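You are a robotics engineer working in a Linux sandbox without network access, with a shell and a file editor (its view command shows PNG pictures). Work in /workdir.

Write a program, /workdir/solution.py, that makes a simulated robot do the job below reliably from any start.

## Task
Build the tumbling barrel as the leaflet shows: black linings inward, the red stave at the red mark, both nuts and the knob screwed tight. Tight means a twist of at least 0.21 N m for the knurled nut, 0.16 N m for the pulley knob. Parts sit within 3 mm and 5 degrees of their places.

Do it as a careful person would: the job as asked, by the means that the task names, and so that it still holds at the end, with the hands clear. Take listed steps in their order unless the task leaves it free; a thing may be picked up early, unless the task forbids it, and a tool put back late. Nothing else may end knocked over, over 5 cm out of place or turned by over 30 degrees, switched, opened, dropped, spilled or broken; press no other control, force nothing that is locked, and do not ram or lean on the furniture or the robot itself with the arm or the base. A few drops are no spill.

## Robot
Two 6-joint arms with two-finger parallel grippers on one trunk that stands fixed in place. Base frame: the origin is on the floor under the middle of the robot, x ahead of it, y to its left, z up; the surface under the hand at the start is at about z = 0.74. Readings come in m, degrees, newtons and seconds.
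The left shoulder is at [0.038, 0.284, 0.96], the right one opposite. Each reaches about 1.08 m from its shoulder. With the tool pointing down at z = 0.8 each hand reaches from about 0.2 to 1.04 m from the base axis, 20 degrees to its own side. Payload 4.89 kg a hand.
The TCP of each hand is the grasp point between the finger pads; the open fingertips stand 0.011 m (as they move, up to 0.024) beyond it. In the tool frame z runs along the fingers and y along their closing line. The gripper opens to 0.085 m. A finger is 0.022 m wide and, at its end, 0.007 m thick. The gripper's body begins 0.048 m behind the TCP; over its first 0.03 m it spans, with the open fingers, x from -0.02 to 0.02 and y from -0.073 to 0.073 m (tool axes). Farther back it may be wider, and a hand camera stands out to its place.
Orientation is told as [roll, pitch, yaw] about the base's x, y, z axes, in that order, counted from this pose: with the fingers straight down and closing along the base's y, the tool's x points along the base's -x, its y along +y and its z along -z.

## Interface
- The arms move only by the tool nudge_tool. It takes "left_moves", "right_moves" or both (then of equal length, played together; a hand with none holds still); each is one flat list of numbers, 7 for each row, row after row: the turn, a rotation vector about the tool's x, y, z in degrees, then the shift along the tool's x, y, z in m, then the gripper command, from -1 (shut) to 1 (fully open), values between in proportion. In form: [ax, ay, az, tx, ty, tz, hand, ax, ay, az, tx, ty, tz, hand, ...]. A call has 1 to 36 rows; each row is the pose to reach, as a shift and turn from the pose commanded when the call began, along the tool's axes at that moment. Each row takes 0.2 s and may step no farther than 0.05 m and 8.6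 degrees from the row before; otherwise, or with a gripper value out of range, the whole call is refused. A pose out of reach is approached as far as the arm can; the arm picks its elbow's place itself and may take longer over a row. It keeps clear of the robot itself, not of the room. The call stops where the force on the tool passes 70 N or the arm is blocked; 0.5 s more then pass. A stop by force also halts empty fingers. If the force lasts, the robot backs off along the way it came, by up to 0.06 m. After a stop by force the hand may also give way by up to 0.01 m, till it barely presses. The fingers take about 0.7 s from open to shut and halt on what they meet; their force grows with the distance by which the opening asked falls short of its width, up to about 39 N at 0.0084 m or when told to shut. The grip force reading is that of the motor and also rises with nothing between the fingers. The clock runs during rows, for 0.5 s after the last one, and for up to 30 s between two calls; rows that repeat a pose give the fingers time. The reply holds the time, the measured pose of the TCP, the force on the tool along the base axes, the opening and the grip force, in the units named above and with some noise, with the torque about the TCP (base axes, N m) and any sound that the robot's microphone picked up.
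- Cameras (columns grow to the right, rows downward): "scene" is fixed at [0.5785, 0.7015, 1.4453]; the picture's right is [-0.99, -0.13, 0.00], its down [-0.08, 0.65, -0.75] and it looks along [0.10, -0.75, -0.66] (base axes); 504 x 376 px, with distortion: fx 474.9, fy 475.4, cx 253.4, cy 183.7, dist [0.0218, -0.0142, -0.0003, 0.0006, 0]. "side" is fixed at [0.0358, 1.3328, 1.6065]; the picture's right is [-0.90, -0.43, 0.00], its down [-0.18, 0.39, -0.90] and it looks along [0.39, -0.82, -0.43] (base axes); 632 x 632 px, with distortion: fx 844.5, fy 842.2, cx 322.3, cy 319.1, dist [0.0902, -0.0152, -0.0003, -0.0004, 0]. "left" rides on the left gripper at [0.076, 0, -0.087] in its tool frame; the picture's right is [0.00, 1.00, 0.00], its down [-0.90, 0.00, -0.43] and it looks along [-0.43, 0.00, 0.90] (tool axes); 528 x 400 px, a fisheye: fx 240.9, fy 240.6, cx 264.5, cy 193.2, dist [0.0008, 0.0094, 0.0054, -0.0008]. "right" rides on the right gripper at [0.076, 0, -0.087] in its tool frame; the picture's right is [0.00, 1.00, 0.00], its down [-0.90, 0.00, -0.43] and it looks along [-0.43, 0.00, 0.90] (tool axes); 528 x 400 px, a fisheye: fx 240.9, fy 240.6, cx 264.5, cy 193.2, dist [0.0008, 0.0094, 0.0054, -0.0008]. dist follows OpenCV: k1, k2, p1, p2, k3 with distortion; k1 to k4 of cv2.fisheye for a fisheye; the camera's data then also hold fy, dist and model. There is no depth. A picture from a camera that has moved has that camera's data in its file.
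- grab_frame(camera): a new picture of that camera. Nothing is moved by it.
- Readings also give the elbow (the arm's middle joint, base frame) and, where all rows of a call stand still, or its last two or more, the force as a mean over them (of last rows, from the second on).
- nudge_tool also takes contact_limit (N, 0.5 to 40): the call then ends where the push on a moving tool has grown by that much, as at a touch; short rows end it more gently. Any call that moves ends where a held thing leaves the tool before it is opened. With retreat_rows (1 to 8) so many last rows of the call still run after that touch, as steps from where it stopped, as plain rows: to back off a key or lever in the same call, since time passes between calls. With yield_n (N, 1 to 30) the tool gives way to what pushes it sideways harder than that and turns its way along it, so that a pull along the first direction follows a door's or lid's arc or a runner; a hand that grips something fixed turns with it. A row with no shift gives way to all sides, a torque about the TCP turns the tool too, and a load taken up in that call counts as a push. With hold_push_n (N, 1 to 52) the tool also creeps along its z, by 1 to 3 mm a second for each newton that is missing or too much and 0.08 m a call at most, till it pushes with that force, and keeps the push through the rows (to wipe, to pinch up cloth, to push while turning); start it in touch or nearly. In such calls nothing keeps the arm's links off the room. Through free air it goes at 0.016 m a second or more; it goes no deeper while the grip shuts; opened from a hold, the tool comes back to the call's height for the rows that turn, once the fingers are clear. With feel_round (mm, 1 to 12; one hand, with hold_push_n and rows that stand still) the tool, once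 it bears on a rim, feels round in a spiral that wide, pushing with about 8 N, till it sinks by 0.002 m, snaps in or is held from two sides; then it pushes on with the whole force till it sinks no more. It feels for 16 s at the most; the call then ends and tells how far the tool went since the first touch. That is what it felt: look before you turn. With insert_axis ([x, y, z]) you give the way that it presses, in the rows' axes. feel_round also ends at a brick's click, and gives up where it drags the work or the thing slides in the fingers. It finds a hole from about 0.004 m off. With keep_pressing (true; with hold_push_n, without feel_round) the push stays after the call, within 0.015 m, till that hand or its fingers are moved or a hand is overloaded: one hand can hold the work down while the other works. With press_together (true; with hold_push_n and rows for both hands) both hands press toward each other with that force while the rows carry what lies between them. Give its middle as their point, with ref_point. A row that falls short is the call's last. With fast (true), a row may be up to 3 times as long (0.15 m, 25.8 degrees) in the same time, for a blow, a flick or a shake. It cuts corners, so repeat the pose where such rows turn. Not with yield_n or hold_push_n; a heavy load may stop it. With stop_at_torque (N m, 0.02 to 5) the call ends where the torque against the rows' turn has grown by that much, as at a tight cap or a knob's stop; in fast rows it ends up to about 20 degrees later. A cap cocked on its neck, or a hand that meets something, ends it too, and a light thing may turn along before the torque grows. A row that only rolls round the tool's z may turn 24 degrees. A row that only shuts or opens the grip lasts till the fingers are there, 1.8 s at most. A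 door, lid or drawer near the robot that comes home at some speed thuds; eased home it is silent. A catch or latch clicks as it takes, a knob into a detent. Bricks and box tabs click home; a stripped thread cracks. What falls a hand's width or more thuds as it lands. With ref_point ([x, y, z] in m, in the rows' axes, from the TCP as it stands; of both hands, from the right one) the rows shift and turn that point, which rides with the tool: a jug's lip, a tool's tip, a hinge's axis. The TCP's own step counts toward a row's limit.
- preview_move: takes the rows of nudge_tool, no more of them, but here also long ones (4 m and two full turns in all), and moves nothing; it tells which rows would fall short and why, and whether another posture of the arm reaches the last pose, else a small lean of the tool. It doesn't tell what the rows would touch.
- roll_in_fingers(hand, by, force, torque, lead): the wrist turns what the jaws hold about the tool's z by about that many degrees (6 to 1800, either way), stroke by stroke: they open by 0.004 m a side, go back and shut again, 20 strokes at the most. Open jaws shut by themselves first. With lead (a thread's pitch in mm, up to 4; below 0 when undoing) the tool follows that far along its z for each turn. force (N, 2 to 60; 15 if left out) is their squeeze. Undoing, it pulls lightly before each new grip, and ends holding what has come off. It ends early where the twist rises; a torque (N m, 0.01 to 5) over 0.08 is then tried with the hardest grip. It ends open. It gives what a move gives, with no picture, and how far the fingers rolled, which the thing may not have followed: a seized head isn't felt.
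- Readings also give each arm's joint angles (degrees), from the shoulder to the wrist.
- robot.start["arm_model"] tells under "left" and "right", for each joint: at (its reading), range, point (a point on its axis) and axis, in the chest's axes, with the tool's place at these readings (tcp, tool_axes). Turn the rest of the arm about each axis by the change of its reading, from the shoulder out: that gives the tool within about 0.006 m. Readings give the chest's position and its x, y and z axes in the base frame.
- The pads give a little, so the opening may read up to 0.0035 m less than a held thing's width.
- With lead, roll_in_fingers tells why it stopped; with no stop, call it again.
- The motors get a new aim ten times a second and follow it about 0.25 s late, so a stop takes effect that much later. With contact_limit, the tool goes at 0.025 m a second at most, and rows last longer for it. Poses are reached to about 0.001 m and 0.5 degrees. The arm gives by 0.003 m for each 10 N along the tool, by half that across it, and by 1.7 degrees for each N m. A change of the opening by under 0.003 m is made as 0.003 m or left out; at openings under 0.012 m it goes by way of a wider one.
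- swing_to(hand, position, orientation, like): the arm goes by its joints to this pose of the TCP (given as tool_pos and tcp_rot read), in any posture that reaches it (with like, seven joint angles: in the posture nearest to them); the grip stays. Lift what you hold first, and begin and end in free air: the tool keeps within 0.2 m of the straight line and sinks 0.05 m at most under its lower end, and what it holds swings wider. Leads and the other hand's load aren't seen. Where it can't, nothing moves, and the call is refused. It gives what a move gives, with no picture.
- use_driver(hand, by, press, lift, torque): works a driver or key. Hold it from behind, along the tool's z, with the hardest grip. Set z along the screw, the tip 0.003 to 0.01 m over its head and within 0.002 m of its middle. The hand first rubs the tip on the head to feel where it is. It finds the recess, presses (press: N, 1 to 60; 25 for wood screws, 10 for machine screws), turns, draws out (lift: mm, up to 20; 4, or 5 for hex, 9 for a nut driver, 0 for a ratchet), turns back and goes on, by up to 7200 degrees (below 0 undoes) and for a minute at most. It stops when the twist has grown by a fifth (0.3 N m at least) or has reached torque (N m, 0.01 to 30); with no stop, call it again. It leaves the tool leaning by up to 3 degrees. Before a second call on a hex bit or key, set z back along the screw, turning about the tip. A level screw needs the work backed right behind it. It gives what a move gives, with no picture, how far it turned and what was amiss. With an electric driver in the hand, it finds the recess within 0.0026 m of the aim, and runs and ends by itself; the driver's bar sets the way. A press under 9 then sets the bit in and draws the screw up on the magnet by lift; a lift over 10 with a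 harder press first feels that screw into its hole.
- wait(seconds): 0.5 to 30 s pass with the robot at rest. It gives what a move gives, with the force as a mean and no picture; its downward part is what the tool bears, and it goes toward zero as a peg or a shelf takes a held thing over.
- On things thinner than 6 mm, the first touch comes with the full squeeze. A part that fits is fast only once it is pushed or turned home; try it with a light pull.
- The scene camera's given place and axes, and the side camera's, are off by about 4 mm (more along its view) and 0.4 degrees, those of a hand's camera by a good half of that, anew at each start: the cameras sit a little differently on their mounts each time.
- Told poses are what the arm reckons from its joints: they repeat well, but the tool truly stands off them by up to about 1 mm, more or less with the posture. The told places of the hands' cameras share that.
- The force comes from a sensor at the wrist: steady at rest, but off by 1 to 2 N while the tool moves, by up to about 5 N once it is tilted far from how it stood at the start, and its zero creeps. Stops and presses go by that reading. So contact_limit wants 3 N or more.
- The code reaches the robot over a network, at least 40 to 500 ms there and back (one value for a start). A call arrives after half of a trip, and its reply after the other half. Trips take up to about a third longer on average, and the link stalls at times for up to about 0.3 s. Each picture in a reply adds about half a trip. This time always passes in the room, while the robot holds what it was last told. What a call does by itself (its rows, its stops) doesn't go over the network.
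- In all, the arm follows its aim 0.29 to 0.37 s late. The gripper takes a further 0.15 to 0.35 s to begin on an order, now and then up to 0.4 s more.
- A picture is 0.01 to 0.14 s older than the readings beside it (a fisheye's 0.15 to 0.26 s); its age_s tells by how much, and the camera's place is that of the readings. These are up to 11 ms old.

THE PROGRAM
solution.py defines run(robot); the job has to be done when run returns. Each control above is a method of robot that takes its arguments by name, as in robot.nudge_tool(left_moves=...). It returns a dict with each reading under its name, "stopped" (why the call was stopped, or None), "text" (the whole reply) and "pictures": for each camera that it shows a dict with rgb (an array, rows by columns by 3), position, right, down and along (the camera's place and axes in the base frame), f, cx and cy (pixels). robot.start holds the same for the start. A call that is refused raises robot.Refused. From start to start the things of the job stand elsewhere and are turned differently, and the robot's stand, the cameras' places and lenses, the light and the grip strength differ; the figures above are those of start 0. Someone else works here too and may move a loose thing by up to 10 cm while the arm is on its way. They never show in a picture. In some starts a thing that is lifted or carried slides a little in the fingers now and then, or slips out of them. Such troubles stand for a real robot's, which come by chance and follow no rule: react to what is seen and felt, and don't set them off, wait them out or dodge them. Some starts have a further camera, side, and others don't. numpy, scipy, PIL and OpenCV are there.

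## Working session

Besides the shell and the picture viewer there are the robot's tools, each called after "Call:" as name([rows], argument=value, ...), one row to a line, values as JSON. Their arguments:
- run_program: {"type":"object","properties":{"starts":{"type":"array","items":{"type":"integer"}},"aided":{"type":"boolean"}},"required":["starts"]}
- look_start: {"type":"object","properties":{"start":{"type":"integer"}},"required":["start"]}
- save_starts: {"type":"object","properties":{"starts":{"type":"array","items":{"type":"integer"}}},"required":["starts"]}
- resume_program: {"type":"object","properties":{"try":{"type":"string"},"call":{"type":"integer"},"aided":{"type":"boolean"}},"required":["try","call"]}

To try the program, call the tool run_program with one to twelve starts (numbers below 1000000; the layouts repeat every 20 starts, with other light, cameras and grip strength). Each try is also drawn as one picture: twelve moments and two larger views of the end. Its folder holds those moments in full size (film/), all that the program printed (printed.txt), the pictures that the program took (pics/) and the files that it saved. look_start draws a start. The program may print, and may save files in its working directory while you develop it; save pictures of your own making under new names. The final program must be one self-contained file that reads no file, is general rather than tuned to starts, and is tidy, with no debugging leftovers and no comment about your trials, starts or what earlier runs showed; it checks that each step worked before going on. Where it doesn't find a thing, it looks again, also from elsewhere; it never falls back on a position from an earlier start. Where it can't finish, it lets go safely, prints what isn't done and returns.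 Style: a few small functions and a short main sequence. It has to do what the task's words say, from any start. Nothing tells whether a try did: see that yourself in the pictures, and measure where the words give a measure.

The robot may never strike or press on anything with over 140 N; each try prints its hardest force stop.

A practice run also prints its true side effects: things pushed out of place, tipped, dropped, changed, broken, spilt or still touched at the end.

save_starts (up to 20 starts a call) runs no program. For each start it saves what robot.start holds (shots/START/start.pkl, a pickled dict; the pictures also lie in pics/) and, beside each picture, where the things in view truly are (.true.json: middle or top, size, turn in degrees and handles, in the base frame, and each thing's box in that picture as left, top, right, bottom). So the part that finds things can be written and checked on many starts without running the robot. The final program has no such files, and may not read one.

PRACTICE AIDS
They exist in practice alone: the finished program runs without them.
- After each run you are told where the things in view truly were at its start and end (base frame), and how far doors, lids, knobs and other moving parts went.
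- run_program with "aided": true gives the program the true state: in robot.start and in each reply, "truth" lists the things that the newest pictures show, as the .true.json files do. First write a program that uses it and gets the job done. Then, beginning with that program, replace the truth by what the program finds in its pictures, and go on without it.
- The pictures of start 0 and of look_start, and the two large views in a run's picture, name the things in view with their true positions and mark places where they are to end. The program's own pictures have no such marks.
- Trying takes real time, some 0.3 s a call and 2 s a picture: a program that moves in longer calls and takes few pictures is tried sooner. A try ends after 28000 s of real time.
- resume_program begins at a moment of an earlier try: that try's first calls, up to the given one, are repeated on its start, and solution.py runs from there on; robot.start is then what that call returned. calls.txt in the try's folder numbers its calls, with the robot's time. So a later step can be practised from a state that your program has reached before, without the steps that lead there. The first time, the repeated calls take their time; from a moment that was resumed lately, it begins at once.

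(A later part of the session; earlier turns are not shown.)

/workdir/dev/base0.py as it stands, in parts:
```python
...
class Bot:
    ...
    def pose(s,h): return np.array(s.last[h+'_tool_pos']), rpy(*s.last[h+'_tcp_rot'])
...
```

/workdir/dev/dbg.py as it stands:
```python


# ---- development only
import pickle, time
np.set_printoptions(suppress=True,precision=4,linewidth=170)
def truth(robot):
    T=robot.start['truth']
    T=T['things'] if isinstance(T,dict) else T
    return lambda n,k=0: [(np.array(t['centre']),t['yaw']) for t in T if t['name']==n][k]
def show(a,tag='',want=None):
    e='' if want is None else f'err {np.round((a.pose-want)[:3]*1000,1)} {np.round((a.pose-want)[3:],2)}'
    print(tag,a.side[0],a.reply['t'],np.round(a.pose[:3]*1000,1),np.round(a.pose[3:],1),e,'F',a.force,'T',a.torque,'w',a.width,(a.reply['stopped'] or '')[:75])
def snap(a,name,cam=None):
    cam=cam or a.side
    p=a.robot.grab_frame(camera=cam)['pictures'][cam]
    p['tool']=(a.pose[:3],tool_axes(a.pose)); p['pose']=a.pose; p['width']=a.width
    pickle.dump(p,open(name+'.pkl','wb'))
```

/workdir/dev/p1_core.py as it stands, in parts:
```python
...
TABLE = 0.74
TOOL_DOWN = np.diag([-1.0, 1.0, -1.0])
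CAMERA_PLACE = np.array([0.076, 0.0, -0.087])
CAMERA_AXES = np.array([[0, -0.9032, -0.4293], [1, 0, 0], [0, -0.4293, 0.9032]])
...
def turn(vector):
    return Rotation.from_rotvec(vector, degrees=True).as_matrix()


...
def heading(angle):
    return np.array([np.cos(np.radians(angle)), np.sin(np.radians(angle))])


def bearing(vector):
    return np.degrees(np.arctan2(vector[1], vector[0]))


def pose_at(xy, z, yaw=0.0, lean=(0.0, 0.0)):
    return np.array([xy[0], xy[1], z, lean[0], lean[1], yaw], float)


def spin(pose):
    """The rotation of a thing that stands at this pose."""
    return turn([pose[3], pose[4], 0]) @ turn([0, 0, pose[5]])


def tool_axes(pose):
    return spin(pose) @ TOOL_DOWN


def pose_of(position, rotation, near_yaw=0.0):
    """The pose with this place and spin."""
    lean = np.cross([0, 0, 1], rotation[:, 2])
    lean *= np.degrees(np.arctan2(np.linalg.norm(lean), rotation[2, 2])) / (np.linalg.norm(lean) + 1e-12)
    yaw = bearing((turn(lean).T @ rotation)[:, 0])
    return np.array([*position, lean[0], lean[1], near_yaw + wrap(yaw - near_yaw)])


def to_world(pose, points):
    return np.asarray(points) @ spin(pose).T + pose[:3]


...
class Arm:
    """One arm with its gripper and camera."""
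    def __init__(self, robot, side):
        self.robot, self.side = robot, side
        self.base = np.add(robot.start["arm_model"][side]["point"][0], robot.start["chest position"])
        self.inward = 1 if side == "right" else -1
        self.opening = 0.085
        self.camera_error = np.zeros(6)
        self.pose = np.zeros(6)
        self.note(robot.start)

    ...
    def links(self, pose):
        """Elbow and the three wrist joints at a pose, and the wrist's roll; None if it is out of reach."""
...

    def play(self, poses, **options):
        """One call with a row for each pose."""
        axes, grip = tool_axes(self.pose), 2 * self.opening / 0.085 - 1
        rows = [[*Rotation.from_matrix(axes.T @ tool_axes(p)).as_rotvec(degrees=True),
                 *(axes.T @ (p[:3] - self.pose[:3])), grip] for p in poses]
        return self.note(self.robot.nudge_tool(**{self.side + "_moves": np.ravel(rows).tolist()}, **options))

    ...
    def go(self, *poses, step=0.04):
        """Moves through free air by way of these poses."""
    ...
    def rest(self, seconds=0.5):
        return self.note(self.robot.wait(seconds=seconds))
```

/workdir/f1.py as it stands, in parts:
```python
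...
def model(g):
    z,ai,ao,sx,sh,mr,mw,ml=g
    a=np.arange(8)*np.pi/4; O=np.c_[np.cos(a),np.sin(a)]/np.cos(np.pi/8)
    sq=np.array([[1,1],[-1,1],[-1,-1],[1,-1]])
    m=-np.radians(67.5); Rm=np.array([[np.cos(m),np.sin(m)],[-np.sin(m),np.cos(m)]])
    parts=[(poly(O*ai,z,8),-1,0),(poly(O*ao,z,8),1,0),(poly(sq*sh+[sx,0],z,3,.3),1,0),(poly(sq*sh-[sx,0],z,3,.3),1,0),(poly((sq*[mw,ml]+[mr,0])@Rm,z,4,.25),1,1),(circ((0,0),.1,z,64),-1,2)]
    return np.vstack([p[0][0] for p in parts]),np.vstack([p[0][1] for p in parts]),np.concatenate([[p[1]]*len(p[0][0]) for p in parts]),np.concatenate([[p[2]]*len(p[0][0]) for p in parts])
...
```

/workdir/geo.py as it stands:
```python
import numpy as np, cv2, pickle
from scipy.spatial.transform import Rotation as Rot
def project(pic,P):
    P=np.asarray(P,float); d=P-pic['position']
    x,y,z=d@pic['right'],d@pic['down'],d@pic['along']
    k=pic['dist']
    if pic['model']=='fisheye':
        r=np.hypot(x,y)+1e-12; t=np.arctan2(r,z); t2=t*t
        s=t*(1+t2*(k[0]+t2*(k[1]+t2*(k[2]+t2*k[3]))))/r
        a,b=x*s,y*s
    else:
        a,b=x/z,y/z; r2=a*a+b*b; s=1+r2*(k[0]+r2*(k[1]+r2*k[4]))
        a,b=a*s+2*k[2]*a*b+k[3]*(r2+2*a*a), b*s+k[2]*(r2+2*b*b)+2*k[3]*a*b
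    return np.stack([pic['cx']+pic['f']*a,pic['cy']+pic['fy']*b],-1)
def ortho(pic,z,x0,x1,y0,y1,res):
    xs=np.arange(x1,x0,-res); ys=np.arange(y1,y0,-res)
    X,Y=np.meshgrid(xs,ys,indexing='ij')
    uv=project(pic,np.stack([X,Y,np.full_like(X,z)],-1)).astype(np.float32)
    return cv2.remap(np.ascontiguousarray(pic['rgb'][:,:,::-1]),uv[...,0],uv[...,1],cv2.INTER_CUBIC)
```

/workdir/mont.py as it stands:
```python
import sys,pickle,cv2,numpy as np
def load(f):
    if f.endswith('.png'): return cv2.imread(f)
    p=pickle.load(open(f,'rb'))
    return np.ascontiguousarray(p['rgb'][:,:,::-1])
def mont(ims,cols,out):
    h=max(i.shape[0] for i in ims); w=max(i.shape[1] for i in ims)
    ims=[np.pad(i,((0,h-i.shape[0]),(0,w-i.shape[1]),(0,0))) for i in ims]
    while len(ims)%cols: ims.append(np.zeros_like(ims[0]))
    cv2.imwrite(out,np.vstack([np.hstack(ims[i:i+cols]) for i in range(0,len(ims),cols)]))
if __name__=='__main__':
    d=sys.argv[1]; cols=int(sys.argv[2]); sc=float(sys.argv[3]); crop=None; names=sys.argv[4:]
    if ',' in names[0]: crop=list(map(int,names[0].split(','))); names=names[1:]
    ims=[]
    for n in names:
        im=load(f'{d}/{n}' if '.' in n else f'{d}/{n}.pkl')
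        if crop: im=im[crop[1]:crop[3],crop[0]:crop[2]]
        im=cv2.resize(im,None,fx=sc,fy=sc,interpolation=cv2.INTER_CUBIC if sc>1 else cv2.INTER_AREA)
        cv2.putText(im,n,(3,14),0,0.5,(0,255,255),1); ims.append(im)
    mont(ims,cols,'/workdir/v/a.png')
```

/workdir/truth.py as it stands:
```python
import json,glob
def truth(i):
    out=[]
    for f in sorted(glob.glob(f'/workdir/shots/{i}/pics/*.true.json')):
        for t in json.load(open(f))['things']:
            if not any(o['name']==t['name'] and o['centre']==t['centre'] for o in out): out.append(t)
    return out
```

```bash
cd /workdir; python3 - <<'E'
import pickle, numpy as np, cv2
from geo import *
from truth import truth
np.set_printoptions(suppress=True,precision=2,linewidth=170)
rows={}
for i in range(20):
    s=pickle.load(open(f'shots/{i}/start.pkl','rb')); T=truth(i)
    for c in ('left','right'):
        p=s['pictures'][c]; im=p['rgb'].astype(float)
        y=np.clip(p['position'][1],-0.3,0.3)
        top=ortho(p,0.74,0.6,0.9,y-0.28,y+0.28,0.004)[:,:,::-1].reshape(-1,3).astype(float)+1
        top=top[top.min(1)>50]
        ch=np.log(top[:,[0,2]]/top[:,[1]])
        H,a,b=np.histogram2d(ch[:,0],ch[:,1],bins=[np.arange(-.3,.5,.02),np.arange(-.8,.3,.02)])
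        H=cv2.GaussianBlur(H,(0,0),1); k=np.unravel_index(H.argmax(),H.shape); m=np.array([a[k[0]],b[k[1]]])+.01
        tab=np.median(top[np.abs(ch-m).max(1)<0.04],0)
        rows.setdefault('table',[]).append([*np.log(tab[[0,2]]/tab[1]),tab[1]])
        def samp(n,P):
            uv=project(p,P); 
            if uv[:,1].max()>215 or uv[:,0].min()<40 or uv[:,0].max()>490 or uv[:,1].min()<5: return
            v=np.median(im[uv[:,1].round().astype(int),uv[:,0].round().astype(int)],0)/tab
            rows.setdefault(n,[]).append([*np.log(v[[0,2]]/v[1]),v[1]])
        a=np.arange(12)*np.pi/6; ring=np.c_[np.cos(a),np.sin(a),0*a]
        for t in T:
            top=np.array([*t['centre'][:2],t['foot_top_z'][1]]); n=t['name']
            if n=='nylon spacer': samp(n,top+0.007*ring)
            if n=='knurled nut': samp(n,top+0.009*ring)
            if n=='belt pulley': samp(n,top+0.018*ring)
            if n=='barrel top plate': samp(n,top*[1,1,0]+[0,0,.757]+0.06*ring[4:9])
            if n=='barrel foot': samp(n,top*[1,1,0]+[0,0,.77]+0.085*ring[4:9])
            if 'stave' in n or 'bar' in n.split(): samp(n,top+0.001*ring)
for n,v in rows.items():
    v=np.array(v); print(n,len(v),'R/G',np.percentile(v[:,0],[0,10,50,90,100]),'B/G',np.percentile(v[:,1],[0,10,50,90,100]),'G',np.percentile(v[:,2],[0,10,50,90,100]))
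E
```

```text
table 40 R/G [0.02 0.04 0.07 0.14 0.2 ] B/G [-0.28 -0.27 -0.2  -0.14 -0.12] G [122.  140.  164.5 210.1 231. ]
barrel stave 33 R/G [0.09 0.16 0.21 0.25 0.27] B/G [-0.34 -0.22 -0.19 -0.11 -0.07] G [0.58 0.65 0.83 1.01 1.04]
nylon spacer 62 R/G [-0.45 -0.41 -0.32 -0.17 -0.06] B/G [0.09 0.38 0.48 0.58 0.69] G [0.33 0.45 0.59 0.78 0.99]
knurled nut 28 R/G [-0.18 -0.05  0.1   0.13  0.13] B/G [-0.32 -0.3  -0.26 -0.07 -0.01] G [0.59 0.62 0.93 1.55 1.78]
barrel foot 22 R/G [0.11 0.12 0.15 0.17 0.18] B/G [-0.26 -0.25 -0.19 -0.16 -0.12] G [0.69 0.72 0.96 1.13 1.18]
red hatch stave 9 R/G [0.57 0.73 0.89 0.95 0.97] B/G [-0.    0.03  0.09  0.12  0.13] G [0.34 0.36 0.4  0.47 0.6 ]
belt pulley 13 R/G [-0.06 -0.06 -0.05 -0.05 -0.05] B/G [0.13 0.14 0.15 0.16 0.18] G [0.95 0.98 1.06 1.12 1.21]
barrel top plate 15 R/G [0.11 0.13 0.14 0.16 0.17] B/G [-0.3  -0.25 -0.22 -0.19 -0.19] G [0.72 0.79 0.95 1.03 1.04]
lifter bar 9 R/G [-0.11 -0.11 -0.05 -0.04 -0.04] B/G [0.12 0.13 0.14 0.22 0.23] G [1.16 1.21 1.29 1.46 1.53]
```

```bash
cd /workdir; cat > dev/p2_see.py <<'E'


# ---------------------------------------------------------------- pictures

def fingertip(width):
    """How far the fingertips stand beyond the TCP at this opening."""
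    return np.interp(width, [0, 0.028, 0.04, 0.055, 0.07, 0.085], [0.0238, 0.0233, 0.0222, 0.0198, 0.016, 0.0106])


class View:
    """A picture from a hand's camera. Colours are scaled so that the table is about (1, 1, 1)."""

    def __init__(self, arm, picture):
        self.arm, self.lens, self.pose = arm, picture, arm.pose
        self.clear = self.free_of_fingers(arm.width)
        self.rgb = picture["rgb"].astype(np.float32) + 1
        if arm.tint is None:
            arm.tint = self.table_colour()
        self.rgb /= arm.tint
        bare = self.clear & (np.ptp(self.rgb, axis=2) < 0.07 * self.rgb[..., 1]) & (self.rgb[..., 1] > 0.45)
        if bare.sum() > 3000:
            self.rgb /= np.median(self.rgb[bare])

    def camera(self, error=None):
        error = self.arm.camera_error if error is None else error
        axes = tool_axes(self.pose)
        return self.pose[:3] + axes @ (CAMERA_PLACE + error[:3]), axes @ turn(error[3:]) @ CAMERA_AXES

    def project(self, points, error=None):
        place, axes = self.camera(error)
        x, y, z = np.moveaxis((points - place) @ axes, -1, 0)
        radius = np.hypot(x, y) + 1e-12
        angle = np.arctan2(radius, z)
        scale = angle * np.polyval([*self.lens["dist"][::-1], 1], np.minimum(angle, 1.5) ** 2) / radius
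        return np.stack([self.lens["cx"] + self.lens["f"] * x * scale,
                         self.lens["cy"] + self.lens["fy"] * y * scale], -1)

    def free_of_fingers(self, width):
        """The pixels that show neither the gripper nor the lens's black corners."""
        mask = np.zeros(self.lens["rgb"].shape[:2], np.uint8)
        cv2.circle(mask, (round(self.lens["cx"]), round(self.lens["cy"])), 255, 1, -1)
        half, tip = width / 2, fingertip(width)
        pad = [(0.012, y, z) for y in (half - 0.001, half + 0.015) for z in (tip + 0.001, tip - 0.04)]
        link = [(0.02, half - 0.002, tip - 0.038), (0.02, half + 0.032, tip - 0.034),
                (0.02, 0.003, -0.07), (0.02, 0.08, -0.07)]
        body = [(0.022, y, z) for y in (0, 0.06) for z in (-0.046, -0.085)]
        for corners in (pad, link, body):
            for side in (1, -1):
                points = np.vstack([np.multiply(corners, [x, side, 1]) for x in (1, -1)])
                pixels = self.project(points @ tool_axes(self.pose).T + self.pose[:3])
                cv2.fillConvexPoly(mask, cv2.convexHull(pixels.round().astype(np.int32)), 0)
        mask[[0, 1, -2, -1]] = 0
        mask[:, [0, 1, -2, -1]] = 0
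        return mask > 0

    def sample(self, pixels):
        """Colours at these pixels, and which of them are in clear view."""
        u, v = pixels.reshape(-1, pixels.shape[-2], 2).astype(np.float32).transpose(2, 0, 1)
        colours = cv2.remap(self.rgb, u, v, cv2.INTER_LINEAR).reshape(*pixels.shape[:-1], 3)
        seen = cv2.remap(self.clear.astype(np.uint8), u, v, cv2.INTER_NEAREST).reshape(pixels.shape[:-1])
        return colours + 1e-3, seen > 0

    def from_above(self, low, high, z, cell):
        """The level plane at height z as a map: places, colours and what is in clear view."""
        x, y = np.meshgrid(*[np.arange(a, b, cell) for a, b in zip(low, high)], indexing="ij")
        points = np.stack([x, y, np.full_like(x, z)], -1)
        return (points[..., :2], *self.sample(self.project(points)))

    def table_colour(self):
        y = np.clip(self.pose[1], -0.3, 0.2)
        _, colours, seen = self.from_above((0.6, y - 0.28), (0.95, y + 0.28), TABLE, 0.004)
        colours = colours[seen & (colours.min(-1) > 50)]
        hue = np.log(colours[:, ::2] / colours[:, 1:2])
        count, red, blue = np.histogram2d(*hue.T, bins=np.arange(-0.8, 0.8, 0.02))
        i, j = np.unravel_index(ndimage.gaussian_filter(count, 1).argmax(), count.shape)
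        return np.median(colours[np.abs(hue - [red[i] + 0.01, blue[j] + 0.01]).max(1) < 0.04], axis=0)


def look(arm):
    arm.rest()
    return View(arm, arm.robot.grab_frame(camera=arm.side)["pictures"][arm.side])


# ---------------------------------------------------------------- fitting outlines

# An edge sample is a row: point, direction, the colour that its left side (seen from
# above) has more of, and whether it shows only when facing (1) or averted from (-1) the camera.
BRIGHT, WARM, RED, BLUE, ANY = np.array([[0.5, 0.4, 0.1], [1, 0, -1], [1, -1, 0], [-0.7, 0, 0.7], [0, 0, 0]])


def edge(start, end, colour, count, shows=0, margin=0.15):
    start, end = np.array(start, float), np.array(end, float)
    way = (end - start) / np.linalg.norm(end - start)
    return np.array([[*(start + (end - start) * s), *way, *colour, shows]
                     for s in np.linspace(margin, 1 - margin, count)])


def polygon(corners, z, colour, count, shows=0, margin=0.15):
    corners = [(x, y, z) for x, y in corners]
    return np.vstack([edge(a, b, colour, count, shows, margin) for a, b in zip(corners, np.roll(corners, -1, 0))])


def rectangle(middle, half, angle=0.0):
    corners = np.multiply([(1, 1), (-1, 1), (-1, -1), (1, -1)], half)
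    return corners @ np.array([heading(angle), heading(angle + 90)]) + middle


def circle(radius, z, colour, count, shows=0, middle=(0, 0)):
    return np.array([[*(middle + radius * heading(a)), z, *heading(a + 90), 0, *colour, shows]
                     for a in np.arange(count) * 360 / count])


def find_edges(view, model, pose, reach, error):
    """For each sample in view: its row, the pixel of the best edge across it, the way across and the contrast."""
    points, ways = to_world(pose, model[:, :3]), model[:, 3:6] @ spin(pose).T
    facing = np.sum(np.cross(ways, spin(pose)[:, 2]) * (view.camera(error)[0] - points), 1)
    pixels = view.project(points, error)
    along = view.project(points + 1e-4 * ways, error) - pixels
    along /= np.linalg.norm(along, axis=1, keepdims=True)
    across = along[:, ::-1] * [-1, 1]
    steps = np.arange(-reach - 2, reach + 2.01, 0.25)
    grid = pixels[:, None] + steps[:, None] * across[:, None]
    colours, seen = view.sample(np.stack([grid + k * along[:, None] for k in (-1, 0, 1)]))
    slope = -4 * ndimage.gaussian_filter1d(colours.mean(0), 2.4, axis=1, order=1)[:, 7:-7]
    score = np.where(model[:, 6:9].any(1)[:, None], np.einsum("nsc,nc->ns", slope, model[:, 6:9]),
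                     np.linalg.norm(slope, axis=2) / 1.7)
    best = score[:, 1:-1].argmax(1) + 1
    before, peak, after = (score[np.arange(len(best)), best + k] for k in (-1, 0, 1))
    offset = steps[7 + best] + 0.125 * np.clip((before - after) / (before - 2 * peak + after - 1e-9), -2, 2)
    rows = np.flatnonzero(seen[1, :, 8:-8].all(1) & (facing * model[:, 9] >= 0))
    return rows, (pixels + offset[:, None] * across)[rows], across[rows], peak[rows]


def fit(views, model, pose, free=(0, 1, 5), reaches=(5, 3, 1.5), calibrate=False):
    """Lays a model's edges on those in the views, changing the free entries of its pose.

    Returns the pose and the share of the edges in view that then match. With calibrate,
    the mounting error of the camera is solved as well and kept if the match is good.
    """
    state = np.concatenate([pose, views[0].arm.camera_error])
    free = list(free) + list(range(6, 12)) * calibrate
    scale = np.tile([0.001] * 3 + [0.3] * 3, 2)[free]
    start = state[free]

    def misses(change):
        state[free] = start + change * scale
        points = to_world(state[:6], model[:, :3])
        return np.concatenate([np.sum((view.project(points[rows], state[6:]) - pixels) * across, 1) * (contrast > 0.012)
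                               for view, (rows, pixels, across, contrast) in zip(views, found)] + [0.02 * change])

    change = np.zeros(len(free))
    for reach in reaches:
        found = [find_edges(view, model, state[:6], reach, state[6:]) for view in views]
        change = least_squares(misses, change, loss="cauchy", f_scale=max(0.3, reach / 6), max_nfev=30).x
        left = misses(change)[:-len(free)]
    match = np.sum((np.abs(left) < 0.7) & (left != 0)) / max(len(left), 0.3 * len(model) * len(views))
    if calibrate and match > 0.6:
        views[0].arm.camera_error = state[6:].copy()
    return state[:6].copy(), match
E
sed -i 's/        self.camera_error = np.zeros(6)/        self.camera_error, self.tint = np.zeros(6), None/' dev/p1_core.py
cat > off.py <<'E'
"""offline access to saved views"""
import pickle,glob,sys,os,numpy as np,cv2
from mont import mont
np.set_printoptions(suppress=True,precision=4,linewidth=170)
src=''.join(open(f).read() for f in sorted(glob.glob('/workdir/dev/p[0-9]_*.py')))
exec(compile(src,'sol','exec'),globals())
class FA:
    def __init__(s,err=None,tint=None,side='left'): s.camera_error=np.zeros(6) if err is None else np.array(err,float); s.tint=tint; s.side=side
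def start_view(i,side,arm=None):
    s=pickle.load(open(f'/workdir/shots/{i}/start.pkl','rb')); a=arm or FA(side=side)
    a.pose=pose_at(s[side+'_tool_pos'],s[side+'_tool_pos'][2]); a.width=0.085
    return View(a,s['pictures'][side])
def load_view(f,arm=None):
    p=pickle.load(open(f if f.endswith('.pkl') else f+'.pkl','rb'))
    if 'pictures' in p:
        p=list(p['pictures'].values())[0]; C=np.stack([p['right'],p['down'],p['along']],1); R=C@CAMERA_AXES.T; p['tool']=(p['position']-R@CAMERA_PLACE,R)
    if arm is None: arm=FA(p['err'],p['tint'],p['side'])
    arm.pose=p['pose'] if 'pose' in p else pose_of(p['tool'][0],p['tool'][1]@TOOL_DOWN)
    arm.width=p.get('width',p.get('reading',{}).get(arm.side+'_grip_width',0.085))
    return View(arm,p)
def overlay(v,model,pose,sc=4,pad=12,size=None,dots=True):
    im=np.ascontiguousarray(v.lens['rgb'][:,:,::-1]).copy(); im[~v.clear]=im[~v.clear]*0.8+(40,0,40)
    rows,px,ac,ct=find_edges(v,model,pose,1.5,v.arm.camera_error)
    uv=v.project(to_world(pose,model[:,:3]))
    lo=np.clip(uv.min(0)-pad,0,[520,390]).astype(int); hi=np.clip(uv.max(0)+pad,10,[528,400]).astype(int)
    if size: sc=size/max(hi-lo)
    im=cv2.resize(im[lo[1]:hi[1],lo[0]:hi[0]],None,fx=sc,fy=sc,interpolation=cv2.INTER_CUBIC)
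    if dots:
      for r,q,a,c in zip(rows,px,ac,ct):
        ok=abs((uv[r]-q)@a)<0.7 and c>0.012
        cv2.circle(im,tuple(((uv[r]-lo+0.5)*sc*8).astype(int)),10,(0,255,0) if ok else (0,0,255),-1,cv2.LINE_AA,3)
    return im
def groups(views,parts,pose):
    """mean outward miss of each edge group in mm"""
    out=[]
    for m in parts:
        d=[];cs=[]
        for v in views:
            rows,px,ac,ct=find_edges(v,m,pose,2,v.arm.camera_error)
            P=to_world(pose,m[rows,:3]); n=np.cross(m[rows,3:6],[0,0,1])@spin(pose).T
            k=np.sum((v.project(P+1e-3*n)-v.project(P))*ac,1)
            d+=list((np.sum((px-v.project(P))*ac,1)/k)[ct>0.012]); cs+=list(ct)
        out.append('%.2f±%.2f(c%.2f)'%(np.median(d),np.median(np.abs(d-np.median(d))),np.median(cs)) if d else '-')
    return ' '.join(out)
E
cat > dev/p3_models.py <<'E'


# ---------------------------------------------------------------- the parts

FOOT_TOP = TABLE + 0.03
MARK = -67.5
ROD_SPAN = 0.088


def octagon(apothem):
    return [apothem / np.cos(np.pi / 8) * heading(a) for a in range(0, 360, 45)]


FOOT = np.vstack([polygon(octagon(0.0571), 0.03, BRIGHT, 8), polygon(octagon(0.0687), 0.03, -BRIGHT, 8),
                  *[polygon(rectangle((x, 0), 0.0065), 0.03, -BRIGHT, 3, margin=0.3) for x in (-0.03, 0.03)],
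                  polygon(rectangle(0.0833 * heading(MARK), (0.009, 0.016), MARK), 0.03, RED, 4, margin=0.25),
                  circle(0.1, 0.03, WARM, 64, shows=-1)])
E
cat > f2.py <<'E'
from off import *
L=FA(side='left'); R=FA(side='right'); start_view(0,'left',L); start_view(0,'right',R)
d='runs/004_start0/'
for a,ns in ((L,[f'footL{i}' for i in range(12)]),(R,[f'footR{i}' for i in range(5)])):
    V=[load_view(d+n,a) for n in ns]
    F,m=fit(V,FOOT,pose_at((0.779,-0.047),TABLE,-89),reaches=(10,6,3,1.5),calibrate=True); print(F,m,a.camera_error)
pickle.dump((L,R),open('cal0.pkl','wb'))
# rods
V=[load_view(d+f'footL{i}',L) for i in range(8)]+[load_view(d+f'footR{i}',R) for i in range(5)]
ims=[]
for v in V[1:6]:
    for s in (1,-1):
        m=circle(0.004,0.168,ANY,16,middle=(s*ROD_SPAN,0)); ims.append(overlay(v,m,F,size=150,pad=10))
mont(ims,10,'v/c.png')
V=[load_view(d+f'plate{i}',R) for i in range(5)]
rim=circle(0.1,0.016,WARM,64,shows=-1); holes=[circle(0.0045,0.016,-BRIGHT,12,middle=(s*ROD_SPAN,0)) for s in (1,-1)]
P,m=fit(V,np.vstack([rim,*holes]),pose_at((0.841,-0.343),TABLE,-87),free=(0,1,2,5),reaches=(8,5,3,1.5)); print(P,m,groups(V,[rim,*holes],P))
for h in holes: print(fit(V,h,P,free=(0,1,2))[0]-P)
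for r,z in ((0.025,0.019),(0.015,0.042)):
    m=circle(r,z,ANY,32); Q,mm=fit(V,m,pose_at(P,TABLE),free=(0,1,2),reaches=(4,3,1.5)); print(r,z,Q,mm,groups(V,[m],Q))
ims=[overlay(v,circle(0.03,0.03,ANY,4),P,size=380,pad=25,dots=False) for v in V[1:]]
v=load_view('runs/003_start0/plate2',R); ims.append(overlay(v,circle(0.03,0.04,ANY,4),P,size=380,pad=25,dots=False))
for n,c,z in (('nut',(0.695,-0.352),.013),('pulley',(.597,-.475),.016),('spacer',(.688,-.197),.009)):
    v=load_view('runs/003_start0/'+n,R); xy,col,_=v.from_above(np.array(c)-.038,np.array(c)+.038,TABLE+z,0.0002); ims.append((col[::-1,::-1,::-1]*170).clip(0,255).astype(np.uint8))
mont(ims,4,'v/a.png'); a=cv2.imread('v/a.png'); c=cv2.imread('v/c.png'); mont([a],1,'v/a.png')
cv2.imwrite('v/a.png',np.vstack([a,np.pad(c,((0,0),(0,max(0,a.shape[1]-c.shape[1])),(0,0)))[:,:a.shape[1]]]))
E
python3 f2.py
```

```text
[  0.7788  -0.0467   0.74     0.       0.     -89.2354] 0.9217134416543574 [-0.0036 -0.0026  0.0068 -0.0828 -0.1656  0.0792]
[  0.7787  -0.0468   0.74     0.       0.     -89.4296] 0.9672413793103448 [ 0.002  -0.0001 -0.0035 -0.0821 -0.1562  0.098 ]
[  0.8406  -0.3428   0.7421   0.       0.     -87.5843] 0.7464788732394366 0.06±0.21(c0.08) -0.11±1.51(c0.20) -0.60±1.54(c0.33)
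[-0.0002  0.0029  0.001   0.      0.      0.    ]
[-0.0001 -0.0032  0.0012  0.      0.      0.    ]
0.025 0.019 [ 0.8397 -0.3426  0.7452  0.      0.      0.    ] 0.46875 0.70±0.59(c0.15)
0.015 0.042 [ 0.8397 -0.3433  0.7427  0.      0.      0.    ] 0.4875 -0.20±0.61(c0.07)
```

View /workdir/v/a.png

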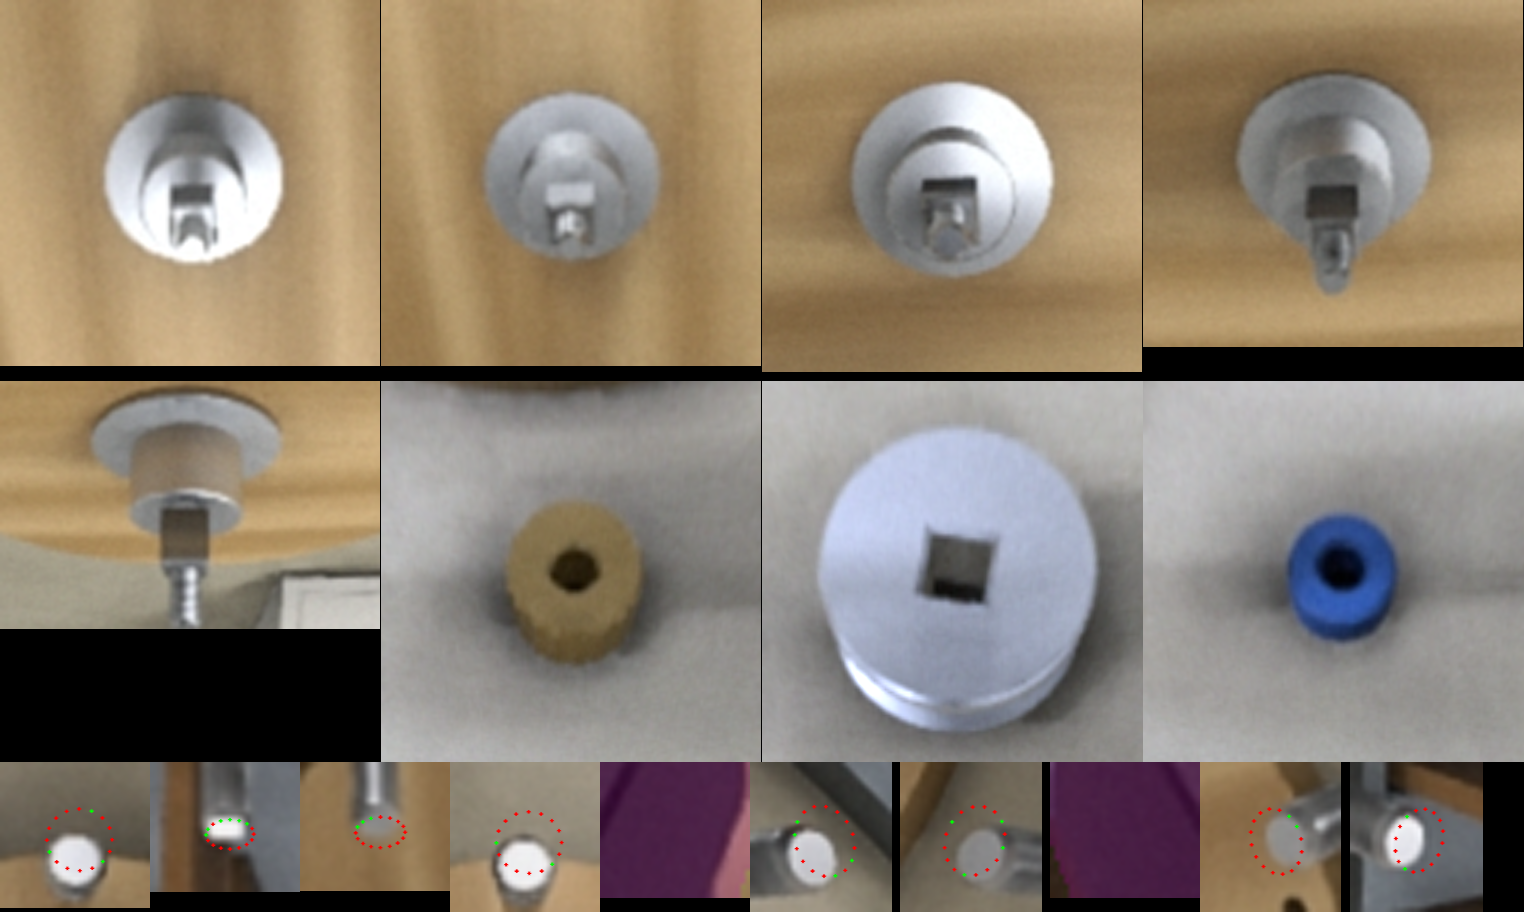

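```bash
cd /workdir; sed -i 's/ROD_SPAN = 0.088/ROD_SPAN = 0.085/' dev/p3_models.py; cat > f3.py <<'E'
from off import *
L,R=pickle.load(open('cal0.pkl','rb'))
d='runs/004_start0/'
F=pose_at((0.77875,-0.04675),TABLE,-89.3)
V=[load_view(d+f'footL{i}',L) for i in range(8)]+[load_view(d+f'footR{i}',R) for i in range(5)]
for a in (V[:8],V[8:]):
  for s in (1,-1):
    m=circle(0.0031,0.168,ANY,16,middle=(s*ROD_SPAN,0)); Q,mm=fit(a,m,F,free=(0,1,2),reaches=(3,2,1.5)); print('rod',(Q-F)[:3]*1000,mm,groups(a,[m],Q))
V=[load_view(d+f'plate{i}',R) for i in range(5)]
rim=circle(0.1,0.018,WARM,64,shows=-1); holes=[circle(0.0045,0.018,-BRIGHT,12,middle=(s*ROD_SPAN,0)) for s in (1,-1)]
P,m=fit(V,np.vstack([rim,*holes]),pose_at((0.841,-0.343),TABLE,-87),free=(0,1,2,5),reaches=(8,5,3,1.5)); print(P,m,groups(V,[rim,*holes],P))
for h in holes: print((fit(V,h,P,free=(0,1,2))[0]-P)[:3]*1000)
V.append(load_view('runs/003_start0/plate2',R)); V.append(load_view(d+'hub0',R))
P[2]=TABLE
parts={'flange':circle(0.025,0.022,-WARM,32,shows=-1),'hub':circle(0.015,0.045,ANY,32),'sq':polygon(rectangle((0,0),0.006),0.045,ANY,4,shows=1),'sqtop':polygon(rectangle((0,0),0.006),0.059,ANY,4),'tip':circle(0.003,0.072,ANY,12)}
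for k,m in parts.items():
    Q,mm=fit(V,m,P,free=(2,),reaches=(4,3,1.5)); print(k,(m[0,2]+Q[2]-TABLE)*1000,mm,groups(V,[m],Q)); m[:,2]+=Q[2]-TABLE
ims=[overlay(v,np.vstack(list(parts.values())),P,size=380,pad=5) for v in V[3:]]
for n,c,z,r,rh in (('nut',(0.695,-0.352),.013,.014,.0045),('spacer',(.688,-.197),.009,.011,.005),('pulley',(.597,-.475),.016,.0275,0),('knob',(.860,-.478),.02,.015,0)):
    v=load_view('runs/003_start0/'+n,R)
    col={'nut':WARM,'spacer':BLUE,'pulley':BLUE,'knob':-BRIGHT}[n]
    parts=[circle(r,z,col,32,shows=-1),circle(r,0,col,32,shows=1)]
    if rh: parts.append(circle(rh,z,-BRIGHT,16))
    if n=='pulley': parts.append(polygon(rectangle((0,0),0.0065),z,-BRIGHT,4,margin=.25))
    m=np.vstack(parts); Q,mm=fit([v],m,pose_at(c,TABLE,-9),reaches=(16,8,5,3,1.5)); print(n,Q,mm,groups([v],parts,Q))
    ims.append(overlay(v,m,Q,size=380,pad=8))
mont(ims,4,'v/a.png')
E
python3 f3.py
```

```text
rod [ 0.1478 -0.3986  0.776 ] 0.6458333333333334 0.02±0.26(c0.10)
rod [ 0.1703 -0.3891  1.2328] 0.8 -0.12±0.13(c0.38)
rod [-0.0894 -0.6666  0.578 ] 0.671875 -0.01±0.36(c0.09)
rod [-0.1744 -0.0961  0.7577] 0.78125 -0.11±0.21(c0.31)
[  0.8406  -0.3428   0.7403   0.       0.     -87.5542] 0.9577464788732394 -0.04±0.23(c0.08) 0.12±0.39(c0.25) 0.18±0.21(c0.39)
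[-0.1447 -0.1215  0.796 ]
[-0.1719 -0.2131  0.9766]
flange 24.771568694089474 0.5390625 0.26±0.50(c0.13)
hub 42.974122474833784 0.36607142857142855 -0.39±0.72(c0.07)
sq 42.472483628175794 0.7738095238095237 -0.12±0.27(c0.18)
sqtop 58.60925371987369 0.3392857142857143 -0.36±0.92(c0.10)
tip 71.28860813505756 0.3125 0.44±0.76(c0.09)
nut [ 0.6958 -0.3529  0.74    0.      0.     10.053 ] 0.7291666666666666 -0.77±0.15(c0.08) -0.91±0.14(c0.06) 0.00±0.51(c0.17)
spacer [  0.689   -0.1986   0.74     0.       0.     -26.2301] 0.8333333333333334 -0.60±0.12(c0.10) -0.96±0.37(c0.07) -0.36±0.29(c0.10)
pulley [  0.5981  -0.476    0.74     0.       0.     -10.8039] 0.6666666666666666 0.04±0.13(c0.05) -0.23±0.40(c0.04) -0.10±0.57(c0.22)
knob [ 0.8711 -0.4906  0.74    0.      0.     11.0815] 0.71875 -0.09±0.10(c0.23) -0.25±0.32(c0.16)
```

View /workdir/v/a.png

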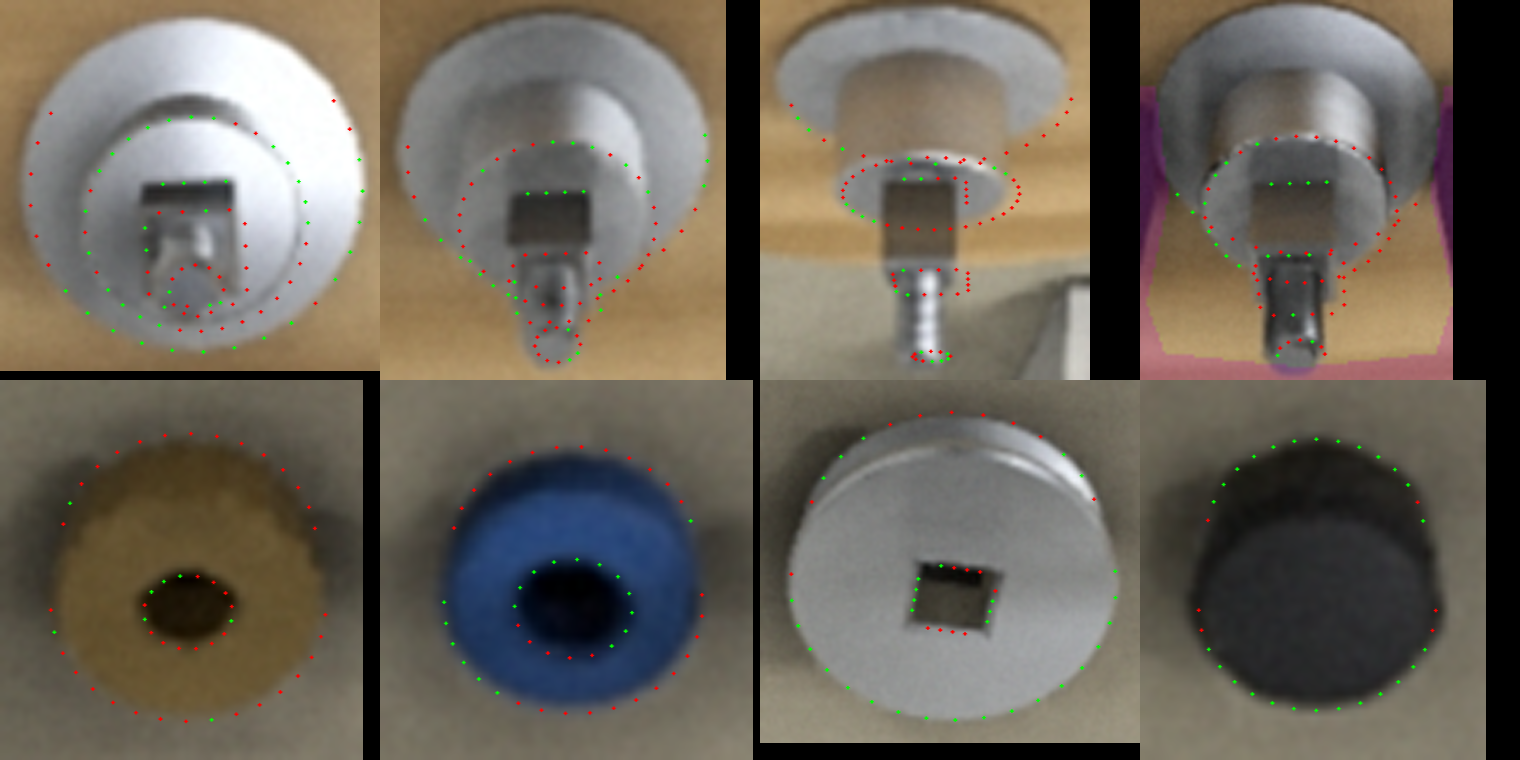

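```bash
cd /workdir; cat > f4.py <<'E'
from off import *
L,R=pickle.load(open('cal0.pkl','rb'))
ims=[]
for f,a in (('runs/004_start0/footL0',L),('runs/004_start0/footR3',R),('runs/004_start0/hub0',R),('runs/003_start0/foot2',L)):
    v=load_view(f,a); w=a.width if 'foot2' not in f else 0
    print(w)
    v.clear[:]=True; t=fingertip(w)
    pts=np.array([[x,s*y,z] for s in (1,-1) for x in (.011,-.011) for y in (w/2,w/2+.007) for z in (t,t-.0375)])
    uv=v.project(pts@tool_axes(v.pose).T+v.pose[:3])
    im=(255*(v.lens['rgb'][:,:,::-1]/255.)**0.6).astype(np.uint8)
    c=uv[:8].mean(0).astype(int); lo=c-[40,50]
    im=cv2.resize(im[lo[1]:lo[1]+100,lo[0]:lo[0]+80],None,fx=5,fy=5,interpolation=cv2.INTER_CUBIC)
    for q in uv: cv2.circle(im,tuple(((q-lo+.5)*5).astype(int)),2,(0,255,0),-1)
    ims.append(im)
mont(ims,4,'v/a.png')
E
python3 f4.py
```

```text
0.0851
0.0851
0.0513
0
```

View /workdir/v/a.png

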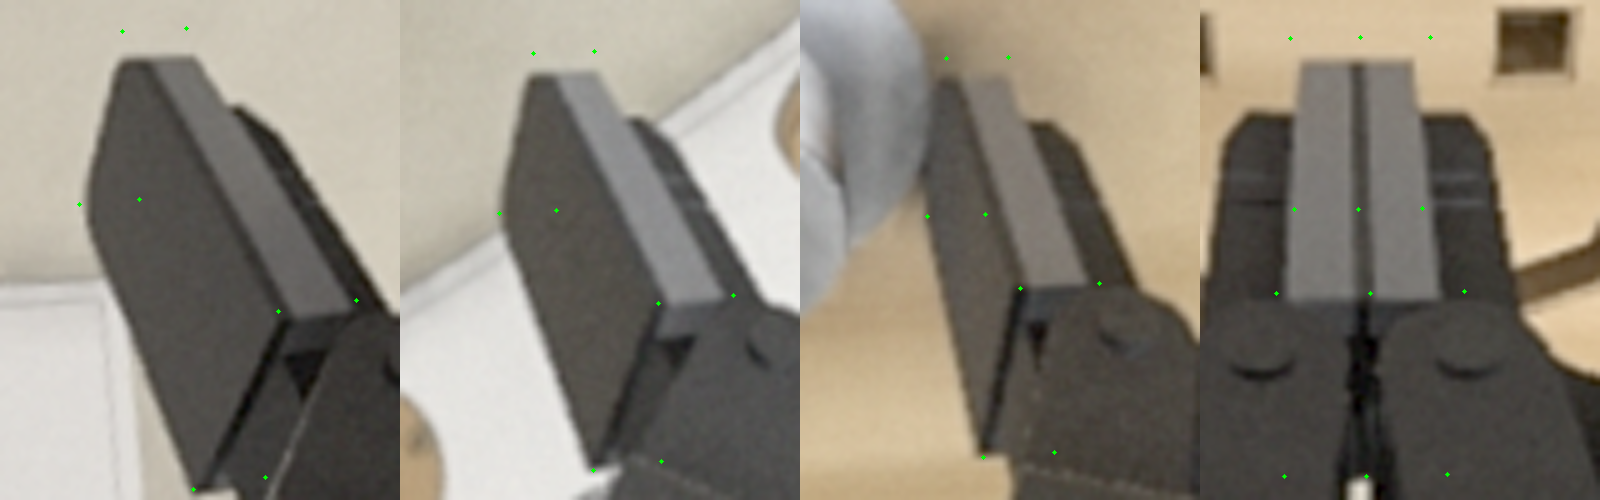

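```bash
cd /workdir; python3 - <<'E'
s=open('dev/p1_core.py').read()
s=s.replace('''    def play(self, poses''','''    def within_reach(self, pose):
        """The pose, drawn toward the arm's base as far as is needed to reach it."""
        for _ in range(60):
            if self.links(pose) is not None:
                break
            pose = pose - pose_at(0.004 * heading(bearing(pose[:3] - self.base)), 0)
        return pose

    def play(self, poses''')
open('dev/p1_core.py','w').write(s)
s=open('dev/dbg.py').read()
s=s.replace("p['width']=a.width","p['width']=a.width; p['err']=a.camera_error; p['tint']=a.tint; p['side']=a.side")
open('dev/dbg.py','w').write(s)
E
cat > dev/e4.py <<'E'
def run(robot):
    L,R=Arm(robot,'left'),Arm(robot,'right'); c=truth(robot)
    for a in (L,R): View(a,robot.start['pictures'][a.side])
    def shot(a,p,n): a.go(a.within_reach(p)); a.rest(); snap(a,n)
    F=c('barrel foot')[0]
    def calib(a):
        th=bearing(F-a.base)
        for k,(dy,z,off) in enumerate([(-85,0.94,0.03),(0,0.94,0.04),(0,1.02,-0.06),(85,0.94,0.03)]):
            shot(a,pose_at(F[:2]+off*heading(th+dy),z,th+dy),f'cal{a.side[0]}{k}')
    L.go(pose_at((0.35,0.45),1.06))
    for k,xy in enumerate([(0.55,-0.38),(0.84,-0.35),(0.8,-0.05),(0.55,0.0)]): shot(R,pose_at(xy,1.06),f'sr{k}')
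    calib(R)
    R.go(pose_at((0.35,-0.35),1.06))
    for k,xy in enumerate([(0.6,0.22),(0.84,0.2)]): shot(L,pose_at(xy,1.06),f'sl{k}')
    calib(L)
    T=robot.start['truth']; T=T['things'] if isinstance(T,dict) else T
    S=[t for t in T if 'stave' in t['name']]; C=np.mean([t['centre'][:2] for t in S],0); y=S[0]['yaw']-90
    for k,u in enumerate((-0.13,0.13)):
        shot(L,pose_at(C+(u+0.076)*heading(y)*(1 if u<0 else 0.55)+0.02*heading(y+90),0.97,y),f'rack{k}')
E
cat dev/p[0-9]_*.py dev/dbg.py dev/e4.py > solution.py
```

```text
(no output)
```

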